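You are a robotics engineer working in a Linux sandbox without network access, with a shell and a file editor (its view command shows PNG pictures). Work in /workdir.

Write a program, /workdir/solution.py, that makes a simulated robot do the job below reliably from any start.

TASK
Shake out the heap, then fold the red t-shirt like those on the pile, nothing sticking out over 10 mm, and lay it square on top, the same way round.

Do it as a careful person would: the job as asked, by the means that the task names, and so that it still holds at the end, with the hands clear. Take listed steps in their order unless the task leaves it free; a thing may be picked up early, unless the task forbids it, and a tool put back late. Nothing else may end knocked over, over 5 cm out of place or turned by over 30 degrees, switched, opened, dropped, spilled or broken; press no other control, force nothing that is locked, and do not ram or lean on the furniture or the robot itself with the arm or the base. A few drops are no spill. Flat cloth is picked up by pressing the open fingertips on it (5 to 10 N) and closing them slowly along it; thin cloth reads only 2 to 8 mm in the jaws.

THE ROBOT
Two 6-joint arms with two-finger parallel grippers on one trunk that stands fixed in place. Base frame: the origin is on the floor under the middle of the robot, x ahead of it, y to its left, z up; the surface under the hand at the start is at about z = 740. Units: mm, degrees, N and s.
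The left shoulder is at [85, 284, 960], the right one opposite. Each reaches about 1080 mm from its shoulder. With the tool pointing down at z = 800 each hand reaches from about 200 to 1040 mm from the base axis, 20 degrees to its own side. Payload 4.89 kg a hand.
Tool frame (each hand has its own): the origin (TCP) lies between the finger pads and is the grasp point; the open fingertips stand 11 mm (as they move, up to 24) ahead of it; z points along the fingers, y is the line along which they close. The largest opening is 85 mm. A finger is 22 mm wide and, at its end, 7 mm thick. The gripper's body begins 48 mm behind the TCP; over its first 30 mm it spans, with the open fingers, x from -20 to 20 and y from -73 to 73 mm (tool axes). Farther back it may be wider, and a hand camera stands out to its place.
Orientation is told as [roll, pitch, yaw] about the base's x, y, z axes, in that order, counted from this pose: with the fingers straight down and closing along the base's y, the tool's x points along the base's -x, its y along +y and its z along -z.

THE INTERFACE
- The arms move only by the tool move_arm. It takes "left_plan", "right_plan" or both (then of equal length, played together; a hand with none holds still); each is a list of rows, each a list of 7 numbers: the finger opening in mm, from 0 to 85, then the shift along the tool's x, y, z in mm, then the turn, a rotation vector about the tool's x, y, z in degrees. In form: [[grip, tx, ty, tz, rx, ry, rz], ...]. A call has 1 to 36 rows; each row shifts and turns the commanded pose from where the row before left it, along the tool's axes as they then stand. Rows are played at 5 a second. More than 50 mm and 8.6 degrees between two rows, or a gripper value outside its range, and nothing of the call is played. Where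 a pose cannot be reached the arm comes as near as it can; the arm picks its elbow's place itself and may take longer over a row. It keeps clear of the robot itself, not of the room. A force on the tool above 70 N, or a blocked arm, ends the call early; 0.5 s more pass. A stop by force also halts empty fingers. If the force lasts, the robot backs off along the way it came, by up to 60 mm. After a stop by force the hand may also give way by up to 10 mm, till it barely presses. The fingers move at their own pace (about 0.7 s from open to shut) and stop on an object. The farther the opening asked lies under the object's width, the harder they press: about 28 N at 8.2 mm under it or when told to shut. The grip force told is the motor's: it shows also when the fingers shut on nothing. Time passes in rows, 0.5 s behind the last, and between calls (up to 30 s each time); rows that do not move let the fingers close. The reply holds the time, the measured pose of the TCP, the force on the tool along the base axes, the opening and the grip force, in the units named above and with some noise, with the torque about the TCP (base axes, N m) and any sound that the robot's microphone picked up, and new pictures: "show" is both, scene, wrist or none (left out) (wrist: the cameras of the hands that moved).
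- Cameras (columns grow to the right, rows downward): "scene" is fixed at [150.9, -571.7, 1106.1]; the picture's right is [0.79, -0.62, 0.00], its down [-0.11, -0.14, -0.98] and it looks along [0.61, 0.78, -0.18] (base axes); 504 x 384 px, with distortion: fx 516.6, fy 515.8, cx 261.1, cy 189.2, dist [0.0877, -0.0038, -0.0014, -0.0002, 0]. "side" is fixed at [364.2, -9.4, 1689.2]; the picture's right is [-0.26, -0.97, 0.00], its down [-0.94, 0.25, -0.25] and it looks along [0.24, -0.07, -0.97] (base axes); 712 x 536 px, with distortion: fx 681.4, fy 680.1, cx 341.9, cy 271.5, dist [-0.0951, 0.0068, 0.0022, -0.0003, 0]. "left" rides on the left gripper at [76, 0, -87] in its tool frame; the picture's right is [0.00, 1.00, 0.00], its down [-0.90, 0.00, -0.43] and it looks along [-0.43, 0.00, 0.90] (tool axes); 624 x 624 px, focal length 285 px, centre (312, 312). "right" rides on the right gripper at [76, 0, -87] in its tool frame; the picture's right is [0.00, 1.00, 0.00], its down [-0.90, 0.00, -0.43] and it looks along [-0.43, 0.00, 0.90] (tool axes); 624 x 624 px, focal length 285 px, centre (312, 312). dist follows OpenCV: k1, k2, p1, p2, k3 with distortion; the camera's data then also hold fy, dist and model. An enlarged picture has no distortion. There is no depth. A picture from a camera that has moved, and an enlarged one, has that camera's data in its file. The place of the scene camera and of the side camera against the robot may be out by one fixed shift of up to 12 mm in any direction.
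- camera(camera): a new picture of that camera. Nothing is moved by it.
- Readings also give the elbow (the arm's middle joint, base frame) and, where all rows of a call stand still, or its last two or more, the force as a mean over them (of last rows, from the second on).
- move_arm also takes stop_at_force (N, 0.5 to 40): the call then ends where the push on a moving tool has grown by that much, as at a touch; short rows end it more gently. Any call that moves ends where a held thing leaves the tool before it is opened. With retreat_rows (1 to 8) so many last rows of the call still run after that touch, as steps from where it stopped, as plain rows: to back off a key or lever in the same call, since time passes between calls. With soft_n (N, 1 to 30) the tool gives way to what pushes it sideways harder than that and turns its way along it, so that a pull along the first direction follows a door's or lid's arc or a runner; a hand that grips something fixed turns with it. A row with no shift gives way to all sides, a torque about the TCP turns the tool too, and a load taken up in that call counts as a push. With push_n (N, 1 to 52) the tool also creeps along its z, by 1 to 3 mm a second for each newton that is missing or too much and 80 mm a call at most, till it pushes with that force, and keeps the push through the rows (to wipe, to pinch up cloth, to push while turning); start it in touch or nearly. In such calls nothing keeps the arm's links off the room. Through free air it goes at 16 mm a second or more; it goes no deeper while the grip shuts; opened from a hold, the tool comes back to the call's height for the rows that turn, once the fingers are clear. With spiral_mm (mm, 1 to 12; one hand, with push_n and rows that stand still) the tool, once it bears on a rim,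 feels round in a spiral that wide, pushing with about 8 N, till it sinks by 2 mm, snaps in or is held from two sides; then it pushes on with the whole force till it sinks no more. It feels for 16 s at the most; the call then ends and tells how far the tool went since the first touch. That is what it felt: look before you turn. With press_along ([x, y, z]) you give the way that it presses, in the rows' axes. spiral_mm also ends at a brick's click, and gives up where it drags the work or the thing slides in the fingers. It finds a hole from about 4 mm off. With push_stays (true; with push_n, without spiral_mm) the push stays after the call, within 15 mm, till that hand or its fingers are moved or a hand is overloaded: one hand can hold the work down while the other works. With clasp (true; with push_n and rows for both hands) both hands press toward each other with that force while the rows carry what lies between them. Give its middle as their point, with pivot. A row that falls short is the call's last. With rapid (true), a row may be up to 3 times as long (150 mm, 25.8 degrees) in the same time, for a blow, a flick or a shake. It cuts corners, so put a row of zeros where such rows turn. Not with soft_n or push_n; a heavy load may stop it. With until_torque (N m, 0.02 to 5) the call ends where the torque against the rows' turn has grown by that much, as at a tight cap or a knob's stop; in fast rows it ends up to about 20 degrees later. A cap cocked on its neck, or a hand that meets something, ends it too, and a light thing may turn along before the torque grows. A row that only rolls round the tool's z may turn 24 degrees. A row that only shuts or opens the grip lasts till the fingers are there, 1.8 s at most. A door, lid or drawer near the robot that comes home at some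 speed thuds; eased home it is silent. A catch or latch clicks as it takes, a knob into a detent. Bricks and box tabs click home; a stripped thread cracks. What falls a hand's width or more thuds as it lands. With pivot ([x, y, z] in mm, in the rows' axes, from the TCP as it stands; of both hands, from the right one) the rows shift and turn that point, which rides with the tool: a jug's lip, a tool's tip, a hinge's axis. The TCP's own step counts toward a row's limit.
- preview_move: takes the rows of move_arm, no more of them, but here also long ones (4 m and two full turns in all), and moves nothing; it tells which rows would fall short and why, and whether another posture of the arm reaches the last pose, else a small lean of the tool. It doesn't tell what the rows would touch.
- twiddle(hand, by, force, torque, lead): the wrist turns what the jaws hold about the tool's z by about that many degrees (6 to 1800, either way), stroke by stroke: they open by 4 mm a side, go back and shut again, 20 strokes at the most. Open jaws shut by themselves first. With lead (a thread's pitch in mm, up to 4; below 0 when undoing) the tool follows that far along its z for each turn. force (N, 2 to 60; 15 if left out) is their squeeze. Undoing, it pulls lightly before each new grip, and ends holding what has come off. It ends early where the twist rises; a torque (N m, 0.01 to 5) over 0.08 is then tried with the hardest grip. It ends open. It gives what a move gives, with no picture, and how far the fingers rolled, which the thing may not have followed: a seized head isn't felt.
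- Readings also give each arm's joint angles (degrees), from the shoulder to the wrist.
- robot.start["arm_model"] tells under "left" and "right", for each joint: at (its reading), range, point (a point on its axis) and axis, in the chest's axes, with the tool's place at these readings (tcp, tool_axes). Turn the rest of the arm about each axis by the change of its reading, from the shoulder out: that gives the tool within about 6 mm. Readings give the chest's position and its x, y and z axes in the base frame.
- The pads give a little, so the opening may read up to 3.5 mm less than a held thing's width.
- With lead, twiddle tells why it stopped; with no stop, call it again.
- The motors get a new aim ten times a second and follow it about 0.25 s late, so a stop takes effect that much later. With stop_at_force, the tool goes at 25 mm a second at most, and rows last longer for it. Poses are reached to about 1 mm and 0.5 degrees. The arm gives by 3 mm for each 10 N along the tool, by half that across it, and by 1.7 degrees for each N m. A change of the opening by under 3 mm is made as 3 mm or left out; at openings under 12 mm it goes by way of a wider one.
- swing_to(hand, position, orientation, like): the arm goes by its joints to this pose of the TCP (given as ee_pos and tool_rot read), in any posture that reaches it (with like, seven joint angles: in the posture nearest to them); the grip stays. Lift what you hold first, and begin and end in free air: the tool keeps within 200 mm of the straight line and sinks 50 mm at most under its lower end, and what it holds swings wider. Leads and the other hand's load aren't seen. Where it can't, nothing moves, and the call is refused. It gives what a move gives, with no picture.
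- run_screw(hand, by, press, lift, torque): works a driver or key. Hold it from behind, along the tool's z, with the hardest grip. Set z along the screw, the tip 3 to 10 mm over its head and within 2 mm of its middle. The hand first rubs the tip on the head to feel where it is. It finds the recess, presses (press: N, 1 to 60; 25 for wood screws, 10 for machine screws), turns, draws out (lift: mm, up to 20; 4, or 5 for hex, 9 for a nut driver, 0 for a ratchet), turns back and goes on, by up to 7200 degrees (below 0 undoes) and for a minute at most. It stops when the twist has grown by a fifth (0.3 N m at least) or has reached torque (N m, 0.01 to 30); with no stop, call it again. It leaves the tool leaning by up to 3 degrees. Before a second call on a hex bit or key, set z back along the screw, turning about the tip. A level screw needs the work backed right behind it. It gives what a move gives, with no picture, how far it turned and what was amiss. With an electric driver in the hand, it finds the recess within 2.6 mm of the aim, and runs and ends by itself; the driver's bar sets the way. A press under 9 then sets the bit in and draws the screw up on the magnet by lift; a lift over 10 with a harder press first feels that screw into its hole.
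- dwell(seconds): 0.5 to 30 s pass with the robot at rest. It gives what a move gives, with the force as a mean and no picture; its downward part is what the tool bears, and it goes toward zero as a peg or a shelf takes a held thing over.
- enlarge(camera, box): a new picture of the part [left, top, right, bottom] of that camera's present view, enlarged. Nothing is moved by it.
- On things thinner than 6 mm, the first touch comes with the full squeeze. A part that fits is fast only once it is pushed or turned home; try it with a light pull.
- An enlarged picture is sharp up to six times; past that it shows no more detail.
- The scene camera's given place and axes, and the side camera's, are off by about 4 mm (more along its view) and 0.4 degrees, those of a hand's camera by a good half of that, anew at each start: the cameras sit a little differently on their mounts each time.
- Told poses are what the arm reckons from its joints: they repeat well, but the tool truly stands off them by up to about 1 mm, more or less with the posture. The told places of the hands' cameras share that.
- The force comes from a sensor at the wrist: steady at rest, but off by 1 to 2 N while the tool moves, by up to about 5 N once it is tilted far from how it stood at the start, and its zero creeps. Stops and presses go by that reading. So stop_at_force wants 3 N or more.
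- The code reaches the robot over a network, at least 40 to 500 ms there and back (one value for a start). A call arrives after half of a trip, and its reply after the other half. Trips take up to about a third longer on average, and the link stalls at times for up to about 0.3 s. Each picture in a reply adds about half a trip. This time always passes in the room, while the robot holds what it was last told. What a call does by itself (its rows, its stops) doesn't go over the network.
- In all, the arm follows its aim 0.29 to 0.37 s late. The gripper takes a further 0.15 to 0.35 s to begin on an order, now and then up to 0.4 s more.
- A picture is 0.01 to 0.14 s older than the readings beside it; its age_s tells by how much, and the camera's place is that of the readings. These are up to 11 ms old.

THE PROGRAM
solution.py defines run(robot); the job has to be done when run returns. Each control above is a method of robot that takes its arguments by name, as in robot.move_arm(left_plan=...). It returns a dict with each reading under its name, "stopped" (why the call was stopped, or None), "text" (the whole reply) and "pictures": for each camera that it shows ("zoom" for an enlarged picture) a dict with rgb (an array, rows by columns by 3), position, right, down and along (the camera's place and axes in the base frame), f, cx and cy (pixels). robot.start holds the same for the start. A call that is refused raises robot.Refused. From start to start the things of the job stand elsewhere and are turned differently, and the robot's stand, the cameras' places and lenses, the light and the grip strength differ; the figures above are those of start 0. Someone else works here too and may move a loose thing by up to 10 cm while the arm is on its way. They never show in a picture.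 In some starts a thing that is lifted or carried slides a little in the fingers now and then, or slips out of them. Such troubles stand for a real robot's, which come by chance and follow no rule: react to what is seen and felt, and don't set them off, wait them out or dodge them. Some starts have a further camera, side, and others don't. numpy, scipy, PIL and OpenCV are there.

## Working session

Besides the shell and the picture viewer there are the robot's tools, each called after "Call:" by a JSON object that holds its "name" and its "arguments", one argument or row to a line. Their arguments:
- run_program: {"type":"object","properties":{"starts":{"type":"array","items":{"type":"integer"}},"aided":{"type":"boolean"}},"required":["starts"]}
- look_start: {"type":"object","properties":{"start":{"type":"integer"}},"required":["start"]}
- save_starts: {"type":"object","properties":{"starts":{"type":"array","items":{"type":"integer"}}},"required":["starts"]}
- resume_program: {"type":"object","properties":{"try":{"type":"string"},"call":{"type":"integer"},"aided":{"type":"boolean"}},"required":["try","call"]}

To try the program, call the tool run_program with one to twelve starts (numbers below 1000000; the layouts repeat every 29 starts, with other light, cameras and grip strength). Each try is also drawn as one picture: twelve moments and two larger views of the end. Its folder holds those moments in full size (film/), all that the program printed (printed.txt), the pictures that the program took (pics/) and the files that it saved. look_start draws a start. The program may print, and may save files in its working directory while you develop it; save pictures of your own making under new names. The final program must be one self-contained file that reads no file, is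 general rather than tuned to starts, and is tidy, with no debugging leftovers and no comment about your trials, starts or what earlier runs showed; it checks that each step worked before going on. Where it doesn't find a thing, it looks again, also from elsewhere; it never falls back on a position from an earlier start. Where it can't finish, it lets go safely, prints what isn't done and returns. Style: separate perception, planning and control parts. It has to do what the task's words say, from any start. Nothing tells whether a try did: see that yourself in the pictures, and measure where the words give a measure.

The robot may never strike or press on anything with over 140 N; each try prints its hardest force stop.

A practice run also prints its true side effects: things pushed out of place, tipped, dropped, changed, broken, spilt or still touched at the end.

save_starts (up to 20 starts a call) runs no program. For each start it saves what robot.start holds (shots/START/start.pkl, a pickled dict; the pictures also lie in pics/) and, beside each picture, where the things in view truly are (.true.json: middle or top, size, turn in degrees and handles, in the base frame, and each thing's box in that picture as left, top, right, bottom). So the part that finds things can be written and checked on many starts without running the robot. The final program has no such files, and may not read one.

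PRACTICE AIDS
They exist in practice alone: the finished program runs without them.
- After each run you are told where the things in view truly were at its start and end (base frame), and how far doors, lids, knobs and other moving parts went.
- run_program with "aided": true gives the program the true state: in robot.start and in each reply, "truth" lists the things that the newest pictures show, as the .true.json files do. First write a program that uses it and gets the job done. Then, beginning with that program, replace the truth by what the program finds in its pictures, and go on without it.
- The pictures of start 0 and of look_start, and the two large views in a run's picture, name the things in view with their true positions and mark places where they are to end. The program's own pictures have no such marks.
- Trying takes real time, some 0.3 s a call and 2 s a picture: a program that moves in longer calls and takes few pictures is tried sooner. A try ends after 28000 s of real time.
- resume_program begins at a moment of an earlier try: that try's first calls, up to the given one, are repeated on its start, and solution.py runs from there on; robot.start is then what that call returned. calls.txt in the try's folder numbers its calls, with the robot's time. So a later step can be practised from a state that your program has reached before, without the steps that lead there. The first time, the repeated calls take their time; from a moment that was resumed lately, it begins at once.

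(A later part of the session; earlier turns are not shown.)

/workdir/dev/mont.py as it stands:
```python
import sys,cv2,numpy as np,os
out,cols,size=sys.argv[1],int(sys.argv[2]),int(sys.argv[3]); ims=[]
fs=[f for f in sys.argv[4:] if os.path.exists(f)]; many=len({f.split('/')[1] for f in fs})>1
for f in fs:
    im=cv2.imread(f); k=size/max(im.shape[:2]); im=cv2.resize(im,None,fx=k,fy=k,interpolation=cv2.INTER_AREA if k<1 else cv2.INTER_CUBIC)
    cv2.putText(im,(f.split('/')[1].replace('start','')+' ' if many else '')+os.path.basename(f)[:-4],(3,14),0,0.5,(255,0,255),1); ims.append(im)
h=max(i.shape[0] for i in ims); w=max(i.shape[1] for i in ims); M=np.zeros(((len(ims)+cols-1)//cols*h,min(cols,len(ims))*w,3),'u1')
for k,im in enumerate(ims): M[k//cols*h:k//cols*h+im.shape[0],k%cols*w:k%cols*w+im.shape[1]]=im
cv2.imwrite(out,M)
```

```bash
cd /workdir; for s in 0 9 22 4; do echo "=== $s"; ls runs/018_start$s | tr '\n' ' '; echo; cat runs/018_start$s/log.txt | cut -c1-220 | tail -45; done
```

```text
=== 0
calls.txt film film.png log.txt pics printed.txt solution.py v01.png v02.png v03.png v04.png v05.png v06.png 
  move 14 t 48.6 real 10  l [805, 95, 825] -96 [0, 0] e1 w30.0 [-0.3, 0.0, -0.1] r [423, 89, 826] 40 [0, 0] e2 w29.5 [-0.1, -0.7, 0.5]
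  move 3 t 50.3 real 13  l [806, 94, 745] -95 [0, 0] e1 w30.0 [-0.1, 0.0, 0.3] r [424, 87, 745] 40 [0, 0] e1 w29.5 [-0.4, 0.2, -0.1]
  move 4 push_n t 51.8 real 27  l [806, 94, 742] -95 [0, 0] e3 w30.0 [0.3, -0.6, 7.5] r [424, 87, 742] 40 [0, 0] e4 w30.0 [-1.3, -1.0, 8.2]
  move 1 t 53.5 real 44  l [806, 94, 743] -95 [0, 0] e1 w2.4 [-2.4, 0.2, 9.4] r [425, 87, 743] 40 [0, 0] e1 w1.5 [1.1, -1.6, 8.5]
  move 20 t 58.4 real 95  l [529, 297, 1050] 0 [0, 0] e5 w2.4 [0.2, -0.3, 0.1] r [530, -74, 1050] 180 [0, 0] e5 w1.5 [-0.1, 0.0, -0.7]
  move 8 rapid t 60.8 real 30  l [530, 297, 1050] 0 [0, 0] e1 w2.4 [-0.3, -0.2, -0.1] r [530, -75, 1050] 180 [0, 0] e1 w1.5 [0.2, 0.2, -0.1]
  move 19 t 65.6 real 50  l [399, 298, 757] 0 [-17, -2] e2 w2.4 [1.8, -0.8, 0.2] r [399, -74, 756] 180 [-25, 0] e1 w1.5 [0.5, -0.5, -0.8]
  move 4 t 67.9 real 20  l [390, 297, 835] 0 [-17, -2] e0 w26.5 [1.4, -0.2, -0.1] r [387, -74, 833] 180 [-25, 0] e1 w25.6 [-0.6, -0.2, -1.9]
  move 25 t 73.8 real 13  l [572, 248, 1109] 0 [0, 2] e1 w84.8 [-0.2, 0.4, -0.5] r [574, -24, 1108] 0 [0, -2] e1 w85.3 [0.0, -0.8, -0.5]
LOOK 3 area 88251.0 print None
SPREAD 2  (['left', 'right'], Frame(origin=array([704., 112.]), angle=0))
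  move 13 t 78.6 real 10  l [660, 233, 825] 86 [0, 0] e2 w32.1 [-0.1, -0.1, 0.7] r [638, -26, 825] 86 [0, 0] e1 w32.1 [-0.3, -0.1, 0.4]
  move 3 t 80.2 real 7  l [659, 234, 745] 86 [0, 0] e0 w32.1 [0.4, 0.1, 0.7] r [640, -27, 745] 86 [0, 0] e1 w32.1 [-0.3, -0.4, 0.5]
  move 4 push_n t 81.8 real 35  l [660, 234, 742] 86 [0, 0] e3 w32.3 [-0.7, 0.3, 6.4] r [640, -26, 742] 86 [0, 0] e3 w32.3 [-1.0, -1.5, 7.9]
  move 1 t 83.4 real 53  l [660, 234, 743] 86 [0, 0] e1 w2.4 [-1.4, 0.6, 8.8] r [640, -26, 743] 86 [0, 0] e1 w2.0 [-1.4, -1.6, 8.7]
  move 11 t 86.7 real 114  l [521, 243, 1157] 90 [0, 0] e4 w2.4 [0.3, -0.1, -0.7] r [521, -17, 1157] 90 [0, 0] e4 w2.0 [-0.4, -0.2, -0.1]
  move 8 rapid t 89.2 real 37  l [520, 242, 1156] 90 [0, 0] e1 w2.4 [0.1, -0.1, -0.1] r [521, -18, 1157] 90 [0, 0] e1 w2.0 [-0.2, -0.4, -0.1]
  move 21 t 94.3 real 45  l [704, 243, 757] 90 [25, 0] e1 w2.4 [-2.6, 0.9, -0.5] r [703, -17, 756] 91 [25, 0] e1 w2.0 [0.1, 0.5, 0.6]
  move 5 t 96.6 real 11  l [718, 243, 834] 90 [25, 0] e1 w26.5 [-2.3, 1.1, -1.3] r [716, -17, 833] 91 [25, 0] e1 w26.0 [0.2, 0.1, 0.2]
  move 14 t 100.2 real 6  l [562, 249, 1109] 0 [0, 2] e1 w85.3 [0.6, 0.2, -0.1] r [564, -22, 1110] 0 [0, -2] e2 w85.3 [0.0, -0.4, 0.0]
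LOOK 4 area 113462.0 print None
{'hinge': 168, 'lean': 35, 'edge': False}
  move 12 t 104.6 real 7  l [699, 246, 824] 0 [0, 0] e2 w28.4 [-0.3, -0.4, 0.3] r [414, 271, 825] 0 [0, 0] e1 w28.0 [-0.6, -0.5, 0.9]
  move 3 t 106.2 real 4  r [414, 271, 746] 1 [0, 0] e1 w28.0 [0.1, -0.2, 0.3] l [700, 247, 745] 1 [0, 0] e1 w28.4 [-0.4, 0.0, 1.2]
  move 4 push_n t 107.8 real 11  r [414, 271, 743] 1 [0, 0] e3 w28.4 [-1.1, -0.2, 6.7] l [700, 247, 742] 1 [0, 0] e4 w28.4 [-1.5, 0.4, 6.7]
  move 1 t 109.5 real 16  r [415, 271, 743] 1 [0, 0] e1 w4.1 [0.0, -1.7, 7.6] l [701, 247, 742] 1 [0, 0] e1 w3.2 [-0.2, -0.9, 8.6]
  move 12 t 112.7 real 30  r [415, 143, 757] 1 [1, -35] e4 w3.6 [-0.8, -0.8, -1.0] l [699, 154, 753] 0 [1, -35] e4 w2.8 [0.1, -0.6, -0.9]
  move 5 t 115.0 real 13  r [415, 126, 832] 1 [1, -35] e1 w21.6 [-1.0, -0.4, -1.7] l [699, 137, 828] 0 [1, -35] e1 w21.6 [0.4, -0.8, -1.8]
  move 9 t 117.7 real 4  l [568, 236, 1079] 0 [0, 3] e1 w85.3 [-0.1, 0.0, -0.2] r [568, -29, 1080] 0 [0, -3] e1 w84.8 [-0.8, -0.2, -0.6]
LOOK 5 area 89022.0 print None
  move 12 t 121.8 real 5  l [420, -59, 826] 1 [0, 0] e1 w28.4 [0.1, 0.4, 0.2] r [706, -16, 825] 0 [0, 0] e1 w28.0 [-0.2, 0.5, 0.3]
  move 3 t 123.5 real 4  l [421, -58, 745] 0 [0, 0] e1 w28.4 [-0.1, 0.2, 0.9] r [706, -18, 745] 0 [0, 0] e1 w28.0 [-0.4, -0.3, 0.8]
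  move 4 push_n t 125.1 real 9  l [421, -57, 743] 1 [0, 0] e2 w28.4 [0.9, -0.6, 5.7] r [706, -17, 742] 1 [0, 0] e2 w28.0 [-1.1, -1.2, 5.9]
  move 1 t 126.9 real 11  l [421, -57, 744] 0 [0, 0] e1 w4.1 [-0.2, 0.8, 6.6] r [706, -17, 743] 1 [0, 0] e0 w2.0 [0.0, 0.5, 6.8]
  move 12 t 130.2 real 20  l [418, 69, 759] 1 [0, 35] e2 w3.6 [-0.3, 0.8, 0.3] r [705, 52, 754] 0 [0, 35] e3 w2.0 [-0.6, 0.7, 1.0]
  move 4 t 132.5 real 9  l [418, 87, 833] 1 [0, 35] e0 w21.6 [-0.3, 0.7, -0.6] r [704, 69, 828] 0 [-1, 34] e1 w22.0 [0.2, 0.8, -0.1]
  move 9 t 135.2 real 3  l [572, 245, 1078] 0 [0, 3] e1 w85.3 [-0.3, 0.4, -0.2] r [572, -23, 1079] 0 [0, -4] e1 w85.3 [-0.5, 0.4, 0.1]
LOOK 6 area 68416.0 print None
WIDTH [88, 89, 89, 88, 86, 87, 87, 88, 89, 87, 87] 396.0
WIDTH [89, 89, 89, 90, 90, 91, 93, 94, 92, 92, 91] 396.0
  move 14 t 139.9 real 6  l [359, 173, 826] -89 [0, 0] e1 w34.0 [0.1, 0.0, 0.2] r [355, 30, 826] 90 [0, 0] e1 w34.4 [0.4, 0.0, 0.1]
  move 3 t 141.5 real 3  l [360, 173, 745] -90 [0, 0] e0 w34.0 [0.4, -0.1, 1.4] r [356, 31, 745] 90 [0, 0] e0 w34.4 [0.6, -0.5, 1.1]
  move 4 push_n t 143.1 real 7  l [361, 173, 743] -89 [0, 0] e2 w34.0 [-0.8, 0.6, 5.3] r [356, 31, 743] 90 [0, 0] e2 w34.4 [-0.2, -0.6, 7.2]
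  move 1 t 144.7 real 9  l [361, 173, 744] -90 [0, 0] e1 w0.0 [0.9, -1.2, 7.4] r [356, 32, 745] 90 [0, 0] e2 w2.4 [0.8, 0.3, 7.3]
  move 5 t 148.1 real 14  l [360, 172, 822] -90 [0, 0] e2 w26.0 [-0.1, 0.1, -0.1] r [355, 31, 821] 90 [0, 0] e3 w26.5 [-0.4, -0.3, -0.4]
=== 9
calls.txt film film.png log.txt pics printed.txt solution.py v01.png v02.png v03.png v04.png v05.png v06.png v07.png v08.png 
  move 11 t 90.0 real 79  l [551, 324, 1156] 89 [0, 0] e6 w2.3 [0.0, -0.1, -0.7] r [553, 62, 1155] 90 [0, 1] e6 w2.3 [-0.5, 0.5, -0.5]
  move 8 rapid t 92.8 real 28  l [551, 323, 1156] 89 [0, 0] e1 w2.3 [0.1, 0.1, -0.5] r [552, 63, 1155] 89 [0, 0] e1 w2.3 [-0.3, 1.0, -0.9]
  move 22 t 99.0 real 50  l [737, 322, 756] 90 [25, 0] e2 w2.3 [1.1, -0.8, -0.2] r [735, 61, 757] 90 [21, -2] e2 w2.3 [-0.3, -0.7, 0.6]
  move 5 t 101.7 real 13  l [749, 323, 834] 90 [25, 0] e1 w26.5 [1.5, -1.2, 0.2] r [745, 61, 835] 90 [19, -3] e1 w26.5 [-0.8, -0.1, 0.1]
  move 14 t 105.5 real 5  l [597, 327, 1110] 0 [0, 2] e2 w85.1 [-0.3, -0.1, -0.3] r [597, 56, 1109] 0 [0, -2] e1 w84.8 [-0.5, 0.5, -0.4]
LOOK 4 area 114544.0 print None
{'hinge': 168, 'lean': 55, 'edge': False}
  move 12 t 111.0 real 7  l [737, 328, 825] 0 [0, 0] e1 w28.4 [-0.9, 0.2, -0.1] r [449, 348, 825] 0 [0, 0] e2 w27.5 [0.2, 0.7, 0.1]
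  move 3 t 112.8 real 5  r [449, 349, 745] 0 [0, 0] e0 w27.5 [0.1, 0.3, 0.4] l [737, 326, 745] 0 [0, 0] e1 w28.4 [-0.6, 0.0, 0.5]
  move 4 push_n t 114.4 real 13  r [450, 350, 743] 0 [-1, 0] e2 w28.1 [-0.4, 0.3, 7.4] l [738, 327, 743] 0 [0, 0] e2 w28.4 [-1.4, -0.3, 7.4]
  move 1 t 116.2 real 15  r [450, 349, 743] 0 [0, 0] e1 w3.6 [-0.3, -1.1, 9.1] l [738, 327, 743] 0 [0, 0] e1 w2.3 [-0.6, -1.4, 9.1]
  move 14 t 120.2 real 31  r [449, 223, 757] 0 [0, -55] e5 w3.2 [0.0, 0.1, -2.1] l [737, 229, 753] 0 [1, -55] e4 w2.3 [-1.9, 0.5, 1.1]
  move 5 t 122.7 real 11  r [449, 197, 823] 0 [0, -55] e1 w22.3 [0.7, 0.3, -2.2] l [737, 205, 820] 0 [0, -55] e0 w22.3 [-2.6, 0.9, 0.6]
  move 10 t 125.6 real 4  l [602, 314, 1079] 0 [0, 3] e1 w85.1 [-0.8, -0.3, -0.4] r [603, 49, 1080] 0 [0, -3] e1 w84.8 [-0.4, -0.1, -0.2]
LOOK 5 area 89080.0 print None
  move 11 t 129.5 real 6  l [739, 58, 824] 0 [0, 0] e1 w28.1 [-0.2, 0.1, 0.1] r [456, 17, 824] 0 [0, 0] e2 w27.5 [-0.5, 0.8, 0.1]
  move 3 t 131.3 real 3  r [455, 15, 745] 0 [0, 0] e1 w27.5 [-0.3, 0.8, 0.9] l [741, 58, 746] 0 [0, 0] e1 w28.1 [-0.4, 0.0, 0.5]
  move 4 push_n t 132.9 real 8  r [456, 16, 743] 0 [0, 0] e2 w28.1 [-0.6, 0.2, 6.7] l [741, 57, 743] 0 [0, 0] e3 w28.1 [-1.9, 0.8, 7.4]
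  move 1 t 134.5 real 11  r [455, 16, 744] 0 [0, 0] e1 w2.0 [-0.5, 0.8, 6.4] l [742, 59, 743] 0 [0, 0] e2 w1.6 [-0.5, 1.4, 8.4]
  move 14 t 138.3 real 24  r [455, 142, 758] 0 [0, 55] e3 w2.0 [-0.8, 1.2, 2.6] l [739, 120, 753] 0 [0, 55] e4 w1.3 [-0.1, -0.2, -2.3]
  move 5 t 140.7 real 13  r [455, 166, 824] 0 [-1, 51] e1 w22.0 [-0.9, 1.2, 1.3] l [738, 144, 820] 0 [0, 55] e1 w22.3 [0.4, -0.6, -2.4]
  move 9 t 143.4 real 4  l [606, 317, 1080] 0 [0, 3] e2 w85.1 [-0.1, -0.5, 0.2] r [607, 52, 1081] 0 [0, -3] e2 w85.1 [-0.4, 0.4, -0.4]
LOOK 6 area 71353.0 print None
WIDTH [94, 95, 94, 92, 89, 88, 88, 88, 87, 87, 83] 393.0
WIDTH [95, 99, 101, 102, 101, 100, 100, 101, 101, 100, 95] 393.0
  move 14 t 148.4 real 6  l [404, 258, 824] -90 [0, 0] e1 w34.4 [-0.2, -0.7, 0.6] r [399, 99, 825] 90 [0, 0] e1 w34.0 [-0.2, 0.7, -0.4]
  move 3 t 150.1 real 3  l [403, 257, 745] -90 [0, 0] e1 w34.4 [-0.1, -0.2, 1.2] r [397, 100, 745] 90 [0, 0] e1 w34.0 [0.0, 0.2, 0.6]
  move 4 push_n t 151.8 real 9  l [403, 257, 744] -90 [0, 0] e2 w34.4 [-1.1, 0.4, 4.9] r [398, 101, 743] 90 [0, 0] e3 w34.0 [-1.1, -0.9, 6.4]
  move 1 t 153.4 real 11  l [403, 257, 745] -90 [-1, 0] e1 w2.0 [-0.7, -0.7, 8.7] r [399, 101, 744] 90 [0, 0] e2 w2.3 [1.1, 0.5, 8.6]
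  move 16 t 157.7 real 28  l [729, 255, 761] -90 [47, 1] e5 w2.0 [2.7, -1.6, 0.2] r [733, 96, 760] 90 [23, -12] e7 w2.3 [-0.4, 0.0, 0.1]
  move 4 t 160.1 real 14  l [751, 256, 831] -90 [43, 1] e0 w25.9 [1.8, -0.9, -0.2] r [745, 90, 837] 90 [21, -12] e0 w26.5 [-0.2, -0.5, -0.8]
  move 25 t 166.0 real 7  l [669, -12, 961] 0 [0, 9] e1 w85.1 [0.1, -0.1, -0.7] r [668, -258, 962] 0 [0, -9] e2 w85.1 [0.2, 0.6, -0.5]
PILE [ 616. -135.] 17.1 189 173 782
  move 9 t 169.6 real 5  l [719, 305, 961] 0 [0, 9] e1 w85.1 [0.2, -0.9, -0.1] r [718, 60, 961] 0 [0, -9] e2 w85.1 [0.1, 0.5, -0.3]
LOOK 7 area 36409.0 print [631.02243784 187.94026683]
PACKET (Frame(origin=array([670.41986327, 171.4981928 ]), angle=np.float64(1.0790677412882843)), array([192.80198115, 209.91740798]))
  move 5 t 172.5 real 5  l [717, 267, 828] 1 [0, 16] e1 w46.1 [-0.4, -0.7, -1.3] r [721, 83, 828] 1 [0, -16] e1 w46.4 [-0.3, 0.1, -0.7]
  move 3 t 174.2 real 3  l [718, 269, 754] 1 [0, 16] e1 w46.1 [0.6, -0.3, -0.7] r [720, 84, 755] 1 [0, -16] e0 w46.4 [0.5, 0.6, -0.1]
  move 4 push_n t 175.9 real 9  l [718, 266, 746] 1 [-1, 15] e8 w46.4 [-0.5, 2.5, 7.8] r [721, 86, 745] 1 [0, -16] e10 w46.8 [-0.7, -2.3, 4.7]
  move 1 t 178.1 real 17  l [717, 264, 746] 1 [0, 16] e2 w4.0 [-0.2, -3.2, 6.9] r [720, 89, 747] 1 [0, -16] e3 w4.3 [0.1, 2.8, 7.1]
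  move 27 t 184.6 real 79  l [641, -47, 794] 17 [-10, 33] e6 w3.6 [-1.1, 0.0, -0.9] r [683, -189, 796] 17 [10, -33] e4 w4.3 [0.0, 0.6, -0.7]
  move 5 t 187.2 real 21  l [636, -31, 868] 17 [-10, 33] e1 w33.7 [-0.3, -0.4, -1.2] r [688, -204, 870] 17 [10, -33] e1 w34.4 [0.3, -0.2, -1.6]
  move 6 t 189.2 real 3  l [668, -13, 961] 0 [0, 9] e1 w85.1 [-0.7, 0.0, -0.4] r [668, -258, 961] 0 [0, -9] e1 w85.1 [0.0, 0.4, -0.7]
LOOK 8 area 37687.0 print [ 564.62868087 -141.84582236]
FINAL [-103. -116.] [ 92. 103.]
=== 22
calls.txt film film.png log.txt pics printed.txt solution.py v01.png v02.png v03.png v04.png v05.png v06.png 
  move 14 t 46.9 real 10  l [803, 99, 825] -92 [0, 0] e1 w30.4 [-0.1, 0.0, 0.4] r [411, 94, 824] 46 [0, 0] e1 w29.7 [0.4, -0.3, 0.4]
  move 3 t 48.4 real 10  l [805, 98, 745] -91 [0, 0] e1 w30.4 [0.2, -0.4, 0.3] r [411, 95, 745] 46 [0, 0] e0 w29.7 [0.9, -0.1, 0.7]
  move 4 push_n t 49.9 real 29  l [805, 98, 742] -91 [0, 0] e3 w30.4 [-1.0, 0.3, 7.2] r [411, 95, 741] 46 [0, 0] e4 w30.1 [-0.7, -0.4, 6.7]
  move 1 t 51.4 real 26  l [805, 98, 742] -91 [0, 0] e1 w2.4 [-2.0, -0.3, 8.5] r [412, 95, 742] 46 [0, 0] e1 w1.8 [1.4, -1.6, 8.8]
  move 20 t 56.2 real 59  l [546, 352, 1049] 0 [0, 0] e6 w2.4 [0.6, -0.2, -0.4] r [547, -31, 1051] 180 [0, 0] e4 w1.8 [0.0, 0.3, -0.6]
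  move 8 rapid t 58.5 real 25  l [546, 353, 1049] 0 [0, 0] e0 w2.4 [-0.3, -0.4, -0.4] r [547, -31, 1051] 180 [0, 0] e0 w1.8 [0.3, 0.5, -0.5]
  move 19 t 63.2 real 54  l [416, 352, 757] 0 [-16, -1] e1 w2.4 [-0.5, 0.2, 0.5] r [415, -30, 756] 180 [-25, 0] e1 w1.8 [1.3, 1.1, 0.3]
  move 5 t 65.6 real 40  l [407, 350, 835] 0 [-16, -1] e1 w26.2 [-0.7, 0.2, -0.1] r [403, -30, 833] 180 [-25, 0] e1 w25.5 [1.0, -0.1, -0.3]
  move 25 t 71.4 real 12  l [588, 297, 1110] 0 [0, 2] e1 w84.7 [0.3, 0.0, -0.4] r [589, 25, 1110] 0 [0, -2] e1 w85.0 [0.2, -0.6, -0.5]
LOOK 3 area 85734.0 print None
SPREAD 2  (['left', 'right'], Frame(origin=array([720.,  96.]), angle=-10))
  move 13 t 76.1 real 10  l [672, 285, 825] 86 [0, 0] e1 w32.5 [0.2, 0.2, 0.4] r [656, 24, 825] 86 [0, 0] e2 w32.5 [0.2, -0.2, 0.8]
  move 3 t 77.6 real 13  l [672, 285, 745] 86 [0, 0] e0 w32.5 [-0.2, -0.4, 0.5] r [655, 24, 745] 86 [0, 0] e1 w32.5 [-0.1, 0.1, 0.4]
  move 4 push_n t 79.1 real 53  l [672, 285, 741] 86 [0, 0] e4 w32.9 [-0.6, 0.2, 7.8] r [655, 24, 741] 86 [0, 0] e4 w32.9 [-0.4, -1.0, 8.1]
  move 1 t 80.6 real 53  l [673, 285, 742] 86 [0, 0] e1 w2.4 [-1.3, -0.2, 9.8] r [654, 24, 741] 86 [0, 0] e1 w2.4 [-0.9, -0.6, 9.2]
  move 11 t 83.7 real 60  l [560, 257, 1156] 80 [0, 0] e6 w2.4 [-0.1, -0.4, -0.4] r [518, -3, 1157] 80 [0, 0] e5 w2.1 [-0.1, 0.1, -0.2]
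  move 8 rapid t 86.0 real 24  l [561, 257, 1156] 80 [0, 0] e1 w2.4 [0.4, -0.2, 0.4] r [518, -3, 1156] 80 [0, 0] e0 w2.1 [0.2, -0.4, 0.2]
  move 21 t 91.0 real 40  l [742, 224, 756] 80 [25, -4] e1 w2.4 [0.8, -0.3, -0.8] r [697, -31, 757] 80 [25, -4] e2 w2.1 [-1.0, -0.1, 0.2]
  move 5 t 93.2 real 11  l [755, 221, 834] 80 [25, -4] e1 w26.2 [1.1, -0.4, -1.4] r [710, -33, 833] 80 [25, -4] e0 w25.9 [-1.1, -0.2, -0.3]
  move 13 t 96.6 real 5  l [583, 264, 1109] 0 [0, 2] e1 w85.0 [0.4, -0.2, -0.3] r [583, -9, 1109] 0 [0, -2] e1 w85.0 [0.5, -0.3, -0.5]
LOOK 4 area 115908.0 print None
{'hinge': 180, 'lean': 45, 'edge': False}
  move 11 t 100.6 real 7  l [463, 314, 826] -9 [0, 0] e2 w28.3 [0.1, 0.2, 0.6] r [741, 231, 824] -10 [-11, 2] e1 w28.3 [1.0, -0.2, 0.5]
  move 3 t 102.1 real 5  l [464, 313, 745] -10 [0, 0] e1 w28.3 [0.0, 0.4, 0.5] r [742, 232, 748] -10 [-12, 2] e0 w28.3 [0.5, 0.0, 0.5]
  move 4 push_n t 103.6 real 11  l [464, 313, 742] -10 [0, 0] e3 w28.3 [-1.1, 0.4, 6.7] r [744, 232, 743] -10 [-12, 2] e5 w28.7 [-1.2, 0.2, 7.9]
  move 1 t 105.1 real 12  l [465, 312, 743] -10 [0, 0] e1 w2.8 [0.2, -1.4, 7.0] r [744, 232, 743] -10 [-12, 2] e1 w2.4 [-0.2, -1.0, 9.8]
  move 12 t 108.3 real 23  l [439, 171, 759] -9 [-7, -44] e3 w2.4 [0.0, -0.5, -1.3] r [726, 138, 752] -9 [-7, -44] e5 w2.4 [-0.3, -0.3, 0.0]
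  move 5 t 110.5 real 11  l [435, 150, 830] -10 [-7, -44] e0 w22.4 [-0.1, -0.2, -2.3] r [722, 117, 823] -10 [-7, -44] e0 w22.4 [-0.2, -0.6, -0.2]
  move 9 t 113.0 real 4  l [584, 254, 1080] 0 [0, 3] e1 w85.0 [-0.3, -0.2, 0.0] r [585, -14, 1078] 0 [0, -3] e1 w85.0 [0.2, 0.0, -0.2]
LOOK 5 area 88949.0 print None
  move 12 t 116.9 real 5  l [413, -22, 823] -10 [0, 0] e2 w28.3 [0.2, 0.2, 0.4] r [706, -29, 826] -10 [0, 0] e1 w28.3 [-0.2, -0.3, 0.4]
  move 3 t 118.3 real 4  l [413, -23, 746] -9 [0, 0] e1 w28.3 [0.5, -0.2, 1.3] r [705, -28, 746] -10 [0, 0] e1 w28.3 [-0.3, -0.1, 0.7]
  move 4 push_n t 119.9 real 9  l [413, -23, 743] -9 [0, 0] e3 w28.3 [-0.3, 0.0, 5.3] r [706, -27, 741] -9 [0, 0] e5 w28.7 [-1.0, -0.1, 7.7]
  move 1 t 121.6 real 12  l [413, -23, 744] -9 [0, 0] e1 w2.8 [-0.3, 0.4, 7.2] r [706, -27, 741] -9 [0, 0] e1 w2.4 [-0.1, 0.9, 7.8]
  move 12 t 124.7 real 30  l [434, 105, 758] -10 [8, 44] e3 w2.4 [-0.8, 0.2, 1.5] r [715, 32, 753] -9 [2, 37] e4 w2.4 [1.1, 0.7, 0.1]
  move 5 t 126.9 real 12  l [437, 126, 829] -9 [7, 44] e0 w22.4 [-1.3, 0.4, 0.7] r [715, 51, 826] -9 [0, 35] e1 w22.4 [1.1, 0.6, -0.6]
  move 9 t 129.5 real 4  l [591, 261, 1078] 0 [0, 3] e1 w84.7 [-0.5, -0.4, 0.2] r [592, -7, 1080] 0 [0, -3] e1 w85.0 [-0.2, -0.4, 0.6]
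LOOK 6 area 69094.0 print None
WIDTH [91, 92, 91, 89, 87, 87, 87, 86, 86, 84, 81] 393.0
WIDTH [93, 94, 96, 96, 96, 97, 97, 98, 97, 96, 95] 393.0
  move 15 t 134.3 real 6  l [402, 219, 825] -99 [0, 0] e1 w34.3 [0.6, 0.0, 0.6] r [368, 74, 826] 80 [0, 0] e2 w33.6 [0.3, -0.5, 0.9]
  move 3 t 135.7 real 4  l [401, 218, 745] -99 [0, 0] e0 w34.3 [-0.1, -0.1, 0.7] r [369, 72, 745] 81 [0, 0] e1 w33.6 [-0.1, 0.1, 1.3]
  move 4 push_n t 137.2 real 9  l [402, 218, 743] -99 [-1, 0] e2 w34.3 [-0.8, 0.2, 5.6] r [369, 73, 742] 81 [0, 0] e3 w33.6 [0.1, -0.1, 4.7]
  move 1 t 139.0 real 11  l [403, 218, 744] -99 [0, 0] e2 w0.3 [1.4, -0.7, 8.3] r [370, 73, 743] 81 [0, 0] e1 w2.1 [0.8, 0.0, 7.2]
  move 5 t 142.0 real 11  l [401, 218, 821] -99 [0, 0] e4 w26.2 [0.0, -0.2, 0.0] r [369, 73, 820] 81 [0, 0] e3 w25.9 [0.0, -0.2, -0.6]
=== 4
calls.txt film film.png log.txt pics printed.txt solution.py v01.png v02.png v03.png v04.png v05.png 
SPREAD 1  (['left'], Frame(origin=array([800.,  96.]), angle=0))
  move 11 t 19.0 real 11  l [618, 102, 824] 30 [0, 0] e1 w30.2 [0.8, -0.2, 0.3] r [480, -401, 1119] 0 [0, 0] e2 w85.3 [-0.4, 0.0, 0.5]
  move 3 t 20.6 real 8  l [617, 103, 745] 30 [0, 0] e1 w30.2 [0.2, 0.1, 0.2]
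  move 4 push_n t 22.1 real 20  l [618, 103, 742] 30 [0, 0] e3 w31.0 [-0.4, -0.7, 7.5]
  move 1 t 23.7 real 22  l [619, 102, 743] 30 [0, 0] e1 w2.2 [1.3, -1.6, 8.3]
  move 14 t 27.3 real 82  l [588, 95, 1216] 90 [0, 0] e4 w2.2 [0.3, -0.2, -0.8]
  move 8 rapid t 29.8 real 58  l [588, 95, 1216] 90 [0, 0] e0 w2.2 [0.1, -0.2, -0.4]
  move 26 t 35.8 real 159  l [800, 95, 756] 90 [23, 1] e1 w2.2 [-1.4, 0.2, 0.2]
  move 4 t 38.0 real 35  l [812, 96, 834] 90 [20, 2] e0 w25.9 [-0.7, -0.6, 0.1]
  move 14 t 42.5 real 9  l [629, 232, 1109] 0 [0, 2] e0 w85.3 [0.0, -0.2, -0.1] r [631, -40, 1109] 0 [0, -2] e1 w85.3 [-1.2, -0.3, 0.5]
LOOK 2 area 45482.0 print None
SPREAD 2 opposed (['left', 'right'], Frame(origin=array([560., 128.]), angle=150))
  move 15 t 49.0 real 13  l [803, 91, 826] -97 [0, 0] e1 w29.9 [-0.4, 0.1, -0.1] r [409, 89, 827] 46 [0, 0] e3 w29.5 [-0.9, -0.5, 0.6]
  move 3 t 50.5 real 10  l [802, 92, 745] -97 [0, 0] e0 w29.9 [0.1, 0.4, 0.1] r [409, 86, 745] 46 [0, 0] e1 w29.5 [-0.4, -0.4, 0.7]
  move 4 push_n t 52.1 real 23  l [802, 91, 741] -97 [0, 0] e4 w30.2 [-0.9, 0.4, 8.4] r [410, 87, 742] 46 [0, 0] e3 w29.5 [-1.8, -2.0, 8.2]
  move 1 t 53.6 real 22  l [802, 91, 742] -97 [0, 0] e1 w2.2 [-2.3, 0.4, 8.8] r [411, 87, 743] 46 [0, 0] e1 w1.4 [1.6, -1.4, 7.3]
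  move 16 t 57.6 real 50  l [766, 227, 1050] -30 [0, 0] e5 w2.2 [0.2, -0.8, -0.3] r [577, -101, 1052] 150 [0, 0] e4 w1.4 [0.0, 1.3, -0.1]
  move 8 rapid t 60.0 real 26  l [766, 227, 1050] -30 [0, 0] e0 w2.2 [-0.7, -0.3, -0.2] r [578, -102, 1051] 150 [0, 0] e1 w1.4 [-0.5, 0.5, 0.2]
  move 19 t 64.7 real 72  l [655, 294, 756] -30 [-21, 12] e1 w2.2 [0.3, 0.0, -0.7] r [464, -37, 757] 150 [-22, 12] e1 w1.4 [0.2, 1.1, 1.6]
  move 5 t 67.1 real 60  l [643, 299, 833] -30 [-21, 12] e1 w25.9 [0.3, 0.1, -0.7] r [452, -30, 834] 150 [-21, 12] e1 w25.6 [0.4, 0.4, 0.6]
  move 40 t 76.8 real 19  l [715, 199, 1110] 0 [0, 2] e1 w85.3 [-0.1, 0.3, -0.5] r [715, -72, 1110] 0 [0, -2] e1 w85.3 [-0.3, 0.6, 0.7]
  move 4 t 78.8 real 6  l [686, 233, 1179] 0 [0, 1] e1 w85.3 [0.5, -0.1, -0.3] r [684, -46, 1179] 0 [0, 0] e1 w85.3 [-0.5, -0.1, 0.1]
LOOK 3 area 92903.0 print None
SPREAD 2  (['left', 'right'], Frame(origin=array([ 768., -320.]), angle=-20))
  move 11 t 83.5 real 10  l [839, 102, 824] 56 [0, 0] e2 w32.0 [0.3, -0.1, 0.2] r [694, -117, 825] 56 [0, 0] e1 w32.0 [-0.4, 0.4, 0.6]
  move 3 t 85.0 real 15  l [842, 103, 745] 56 [0, 0] e1 w32.0 [0.1, 0.0, 0.3] r [694, -116, 745] 56 [0, 0] e0 w32.0 [-1.2, -0.1, 0.8]
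  move 4 push_n t 86.6 real 46  l [842, 103, 741] 56 [0, 0] e4 w32.4 [-1.0, 0.5, 8.0] r [694, -116, 742] 56 [0, 0] e3 w32.0 [-0.7, -0.4, 5.0]
  move 1 t 88.1 real 39  l [842, 103, 742] 56 [0, 0] e1 w2.2 [-1.7, 1.1, 9.4] r [694, -115, 743] 56 [0, 0] e1 w2.5 [-1.2, 1.0, 6.8]
  move 14 t 91.7 real 43  l [640, -132, 1157] 70 [-4, 5] e5 w2.2 [0.1, -0.6, -0.6] r [551, -380, 1159] 70 [0, 0] e2 w2.5 [0.1, -0.4, 0.2]
  move 8 rapid t 94.4 real 23  l [640, -132, 1157] 70 [-5, 5] e0 w2.2 [-0.1, 0.3, -0.4] r [551, -379, 1159] 70 [0, 0] e1 w2.5 [-0.6, -0.2, 0.3]
  move 23 t 99.8 real 42  l [813, -196, 756] 70 [-7, 12] e0 w2.2 [-0.6, 0.0, -0.6] r [723, -442, 756] 70 [24, -9] e2 w2.5 [-2.1, 0.4, 0.1]
  move 5 t 102.2 real 15  l [808, -190, 834] 70 [-7, 12] e1 w25.9 [0.4, -0.2, -0.8] r [735, -447, 833] 70 [24, -9] e1 w26.3 [-1.5, 0.5, 0.1]
  move 12 t 105.4 real 5  l [638, -121, 1109] 0 [0, 2] e1 w85.3 [0.5, 0.2, -0.6] r [639, -394, 1109] 0 [0, -2] e1 w85.3 [0.0, -0.4, 0.1]
LOOK 4 area 103012.0 print None
SPREAD 2  (['left', 'right'], Frame(origin=array([736.,  32.]), angle=10))
  move 12 t 109.9 real 8  l [807, -206, 824] 71 [-11, 9] e1 w31.7 [0.1, 0.2, -0.4] r [721, -441, 825] 71 [0, 0] e1 w32.0 [-0.5, -0.2, 0.1]
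  move 3 t 111.4 real 4  l [808, -206, 750] 71 [-11, 9] e0 w31.7 [0.1, -0.1, 0.3] r [722, -441, 745] 71 [0, 0] e1 w32.0 [-0.7, 0.1, 0.1]
  move 4 push_n t 113.0 real 9  l [809, -206, 748] 71 [-11, 9] e3 w32.0 [-1.0, 1.0, 7.1] r [723, -441, 742] 71 [0, 0] e4 w32.4 [-0.9, 0.1, 7.0]
  move 1 t 114.5 real 10  l [809, -206, 746] 71 [-11, 9] e2 w2.5 [-0.3, 0.5, 4.8] r [723, -441, 743] 71 [0, 0] e1 w2.5 [-1.6, -0.2, 6.2]
  move 16 t 118.8 real 24  l [535, 124, 1159] 101 [0, 0] e3 w2.5 [0.4, -0.1, -0.5] r [576, -125, 1158] 101 [0, 0] e3 w2.5 [0.1, -0.7, -0.1]
  move 8 rapid t 121.2 real 12  l [535, 124, 1159] 101 [0, 0] e1 w2.5 [0.4, -0.2, -0.6] r [577, -125, 1158] 102 [0, 0] e1 w2.5 [-0.4, 0.6, 0.1]
  move 21 t 126.3 real 28  l [714, 155, 756] 101 [25, 5] e1 w2.5 [-1.3, 0.1, -0.1] r [758, -93, 756] 101 [24, 4] e1 w2.5 [-1.2, 0.7, 0.2]
  move 5 t 129.0 real 10  l [726, 158, 832] 101 [25, 4] e1 w26.3 [-1.5, -0.4, -0.6] r [770, -91, 834] 101 [24, 4] e1 w26.3 [-1.2, 1.1, 0.5]
  move 28 t 135.4 real 7  l [598, 136, 1109] 0 [0, 2] e1 w85.3 [-0.1, -0.2, -0.2] r [599, -135, 1109] 0 [0, -2] e1 w85.3 [-0.5, -1.2, 0.6]
LOOK 5 area 110786.0 print None
```

```bash
cd /workdir; python3 dev/mont.py pics/m1.png 4 480 runs/018_start0/v0{4,5,6}.png runs/018_start4/v05.png runs/018_start22/v0{4,5,6}.png runs/018_start4/v04.png runs/018_start9/v0{5,6,7,8}.png; ls runs/018_start9/pics | grep png | tr '\n' ' '
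```

```text
000_left.png 000_right.png 000_scene.png 000_side.png 001_left.png 001_right.png 002_left.png 002_right.png 003_left.png 003_right.png 005_left.png 005_right.png 006_left.png 006_right.png 008_left.png 008_right.png 012_scene.png 013_scene.png 014_scene.png 015_scene.png 017_left.png 017_right.png 019_left.png 019_right.png 023_scene.png 024_scene.png 025_scene.png 026_scene.png 028_left.png 028_right.png 030_left.png 030_right.png 034_scene.png 035_scene.png 036_scene.png 037_scene.png 039_left.png 039_right.png 041_left.png 041_right.png 045_scene.png 046_scene.png 048_left.png 048_right.png 049_left.png 049_right.png 053_scene.png 054_scene.png 056_left.png 056_right.png 057_scene.png 058_left.png 058_right.png 061_scene.png 062_scene.png 064_left.png 064_right.png 065_left.png 065_right.png 067_left.png 067_right.png 070_scene.png 071_scene.png 073_left.png 073_right.png 074_scene.png 
```

View /workdir/pics/m1.png

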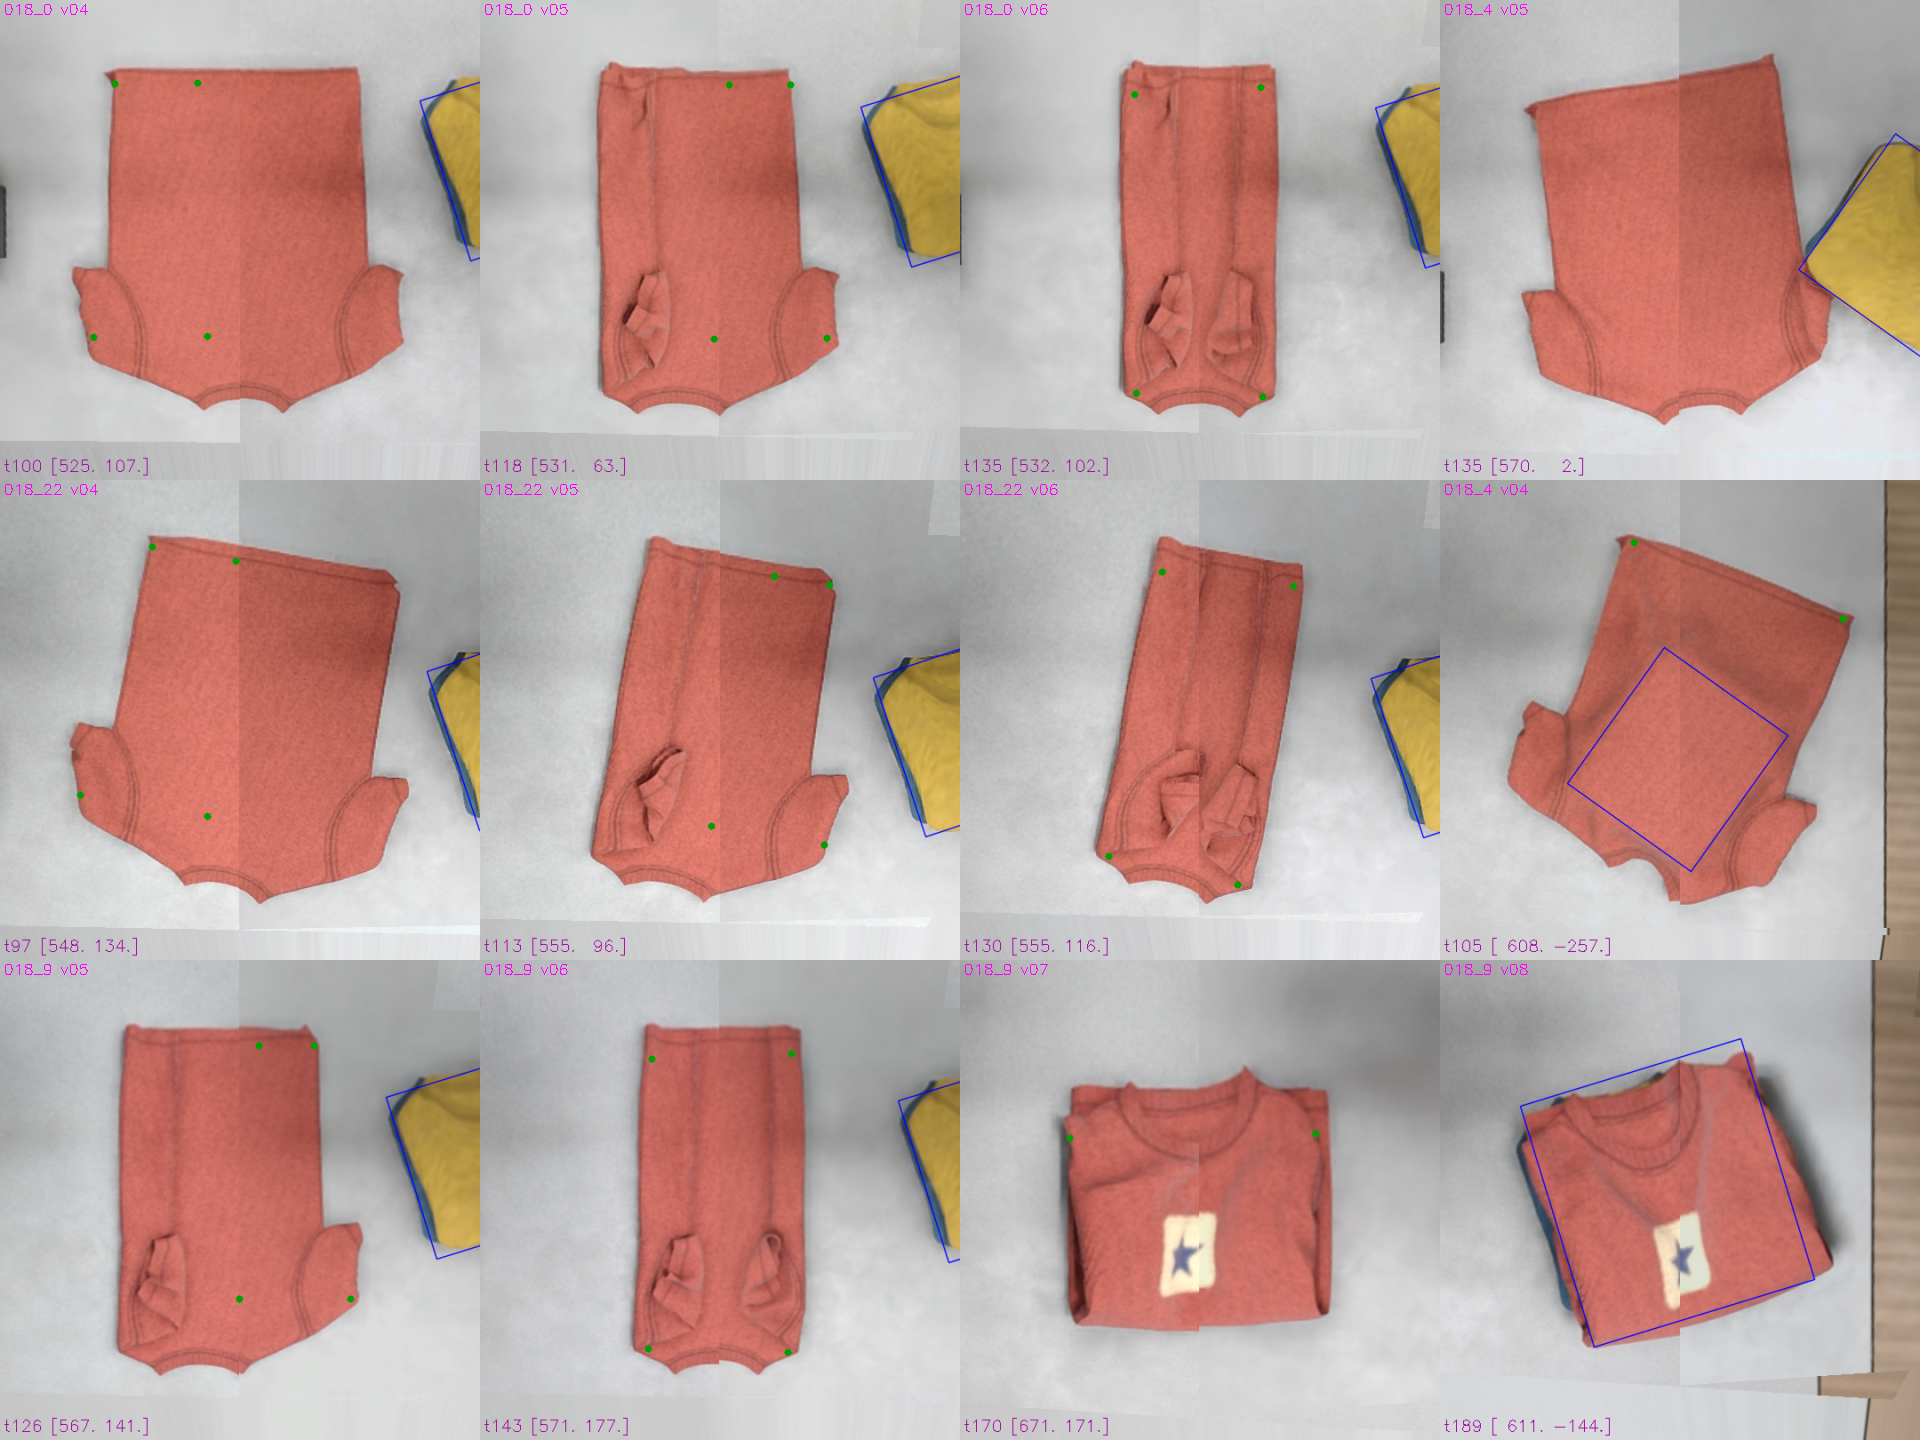

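```bash
cd /workdir; ls runs/018_start0/pics | grep scene.png | tr '\n' ' '; echo; ls runs/018_start22/pics | grep scene.png | tr '\n' ' '; python3 dev/mont.py pics/m1.png 3 640 runs/018_start0/pics/05[5-9]_scene.png runs/018_start22/pics/05[5-9]_scene.png runs/018_start9/pics/0{57,62,70,71,74}_scene.png
```

```text
000_scene.png 012_scene.png 013_scene.png 014_scene.png 015_scene.png 023_scene.png 024_scene.png 025_scene.png 026_scene.png 034_scene.png 035_scene.png 036_scene.png 037_scene.png 045_scene.png 046_scene.png 053_scene.png 054_scene.png 057_scene.png 061_scene.png 
000_scene.png 012_scene.png 013_scene.png 014_scene.png 015_scene.png 023_scene.png 024_scene.png 025_scene.png 026_scene.png 034_scene.png 035_scene.png 036_scene.png 037_scene.png 045_scene.png 046_scene.png 053_scene.png 054_scene.png 057_scene.png 062_scene.png 
```

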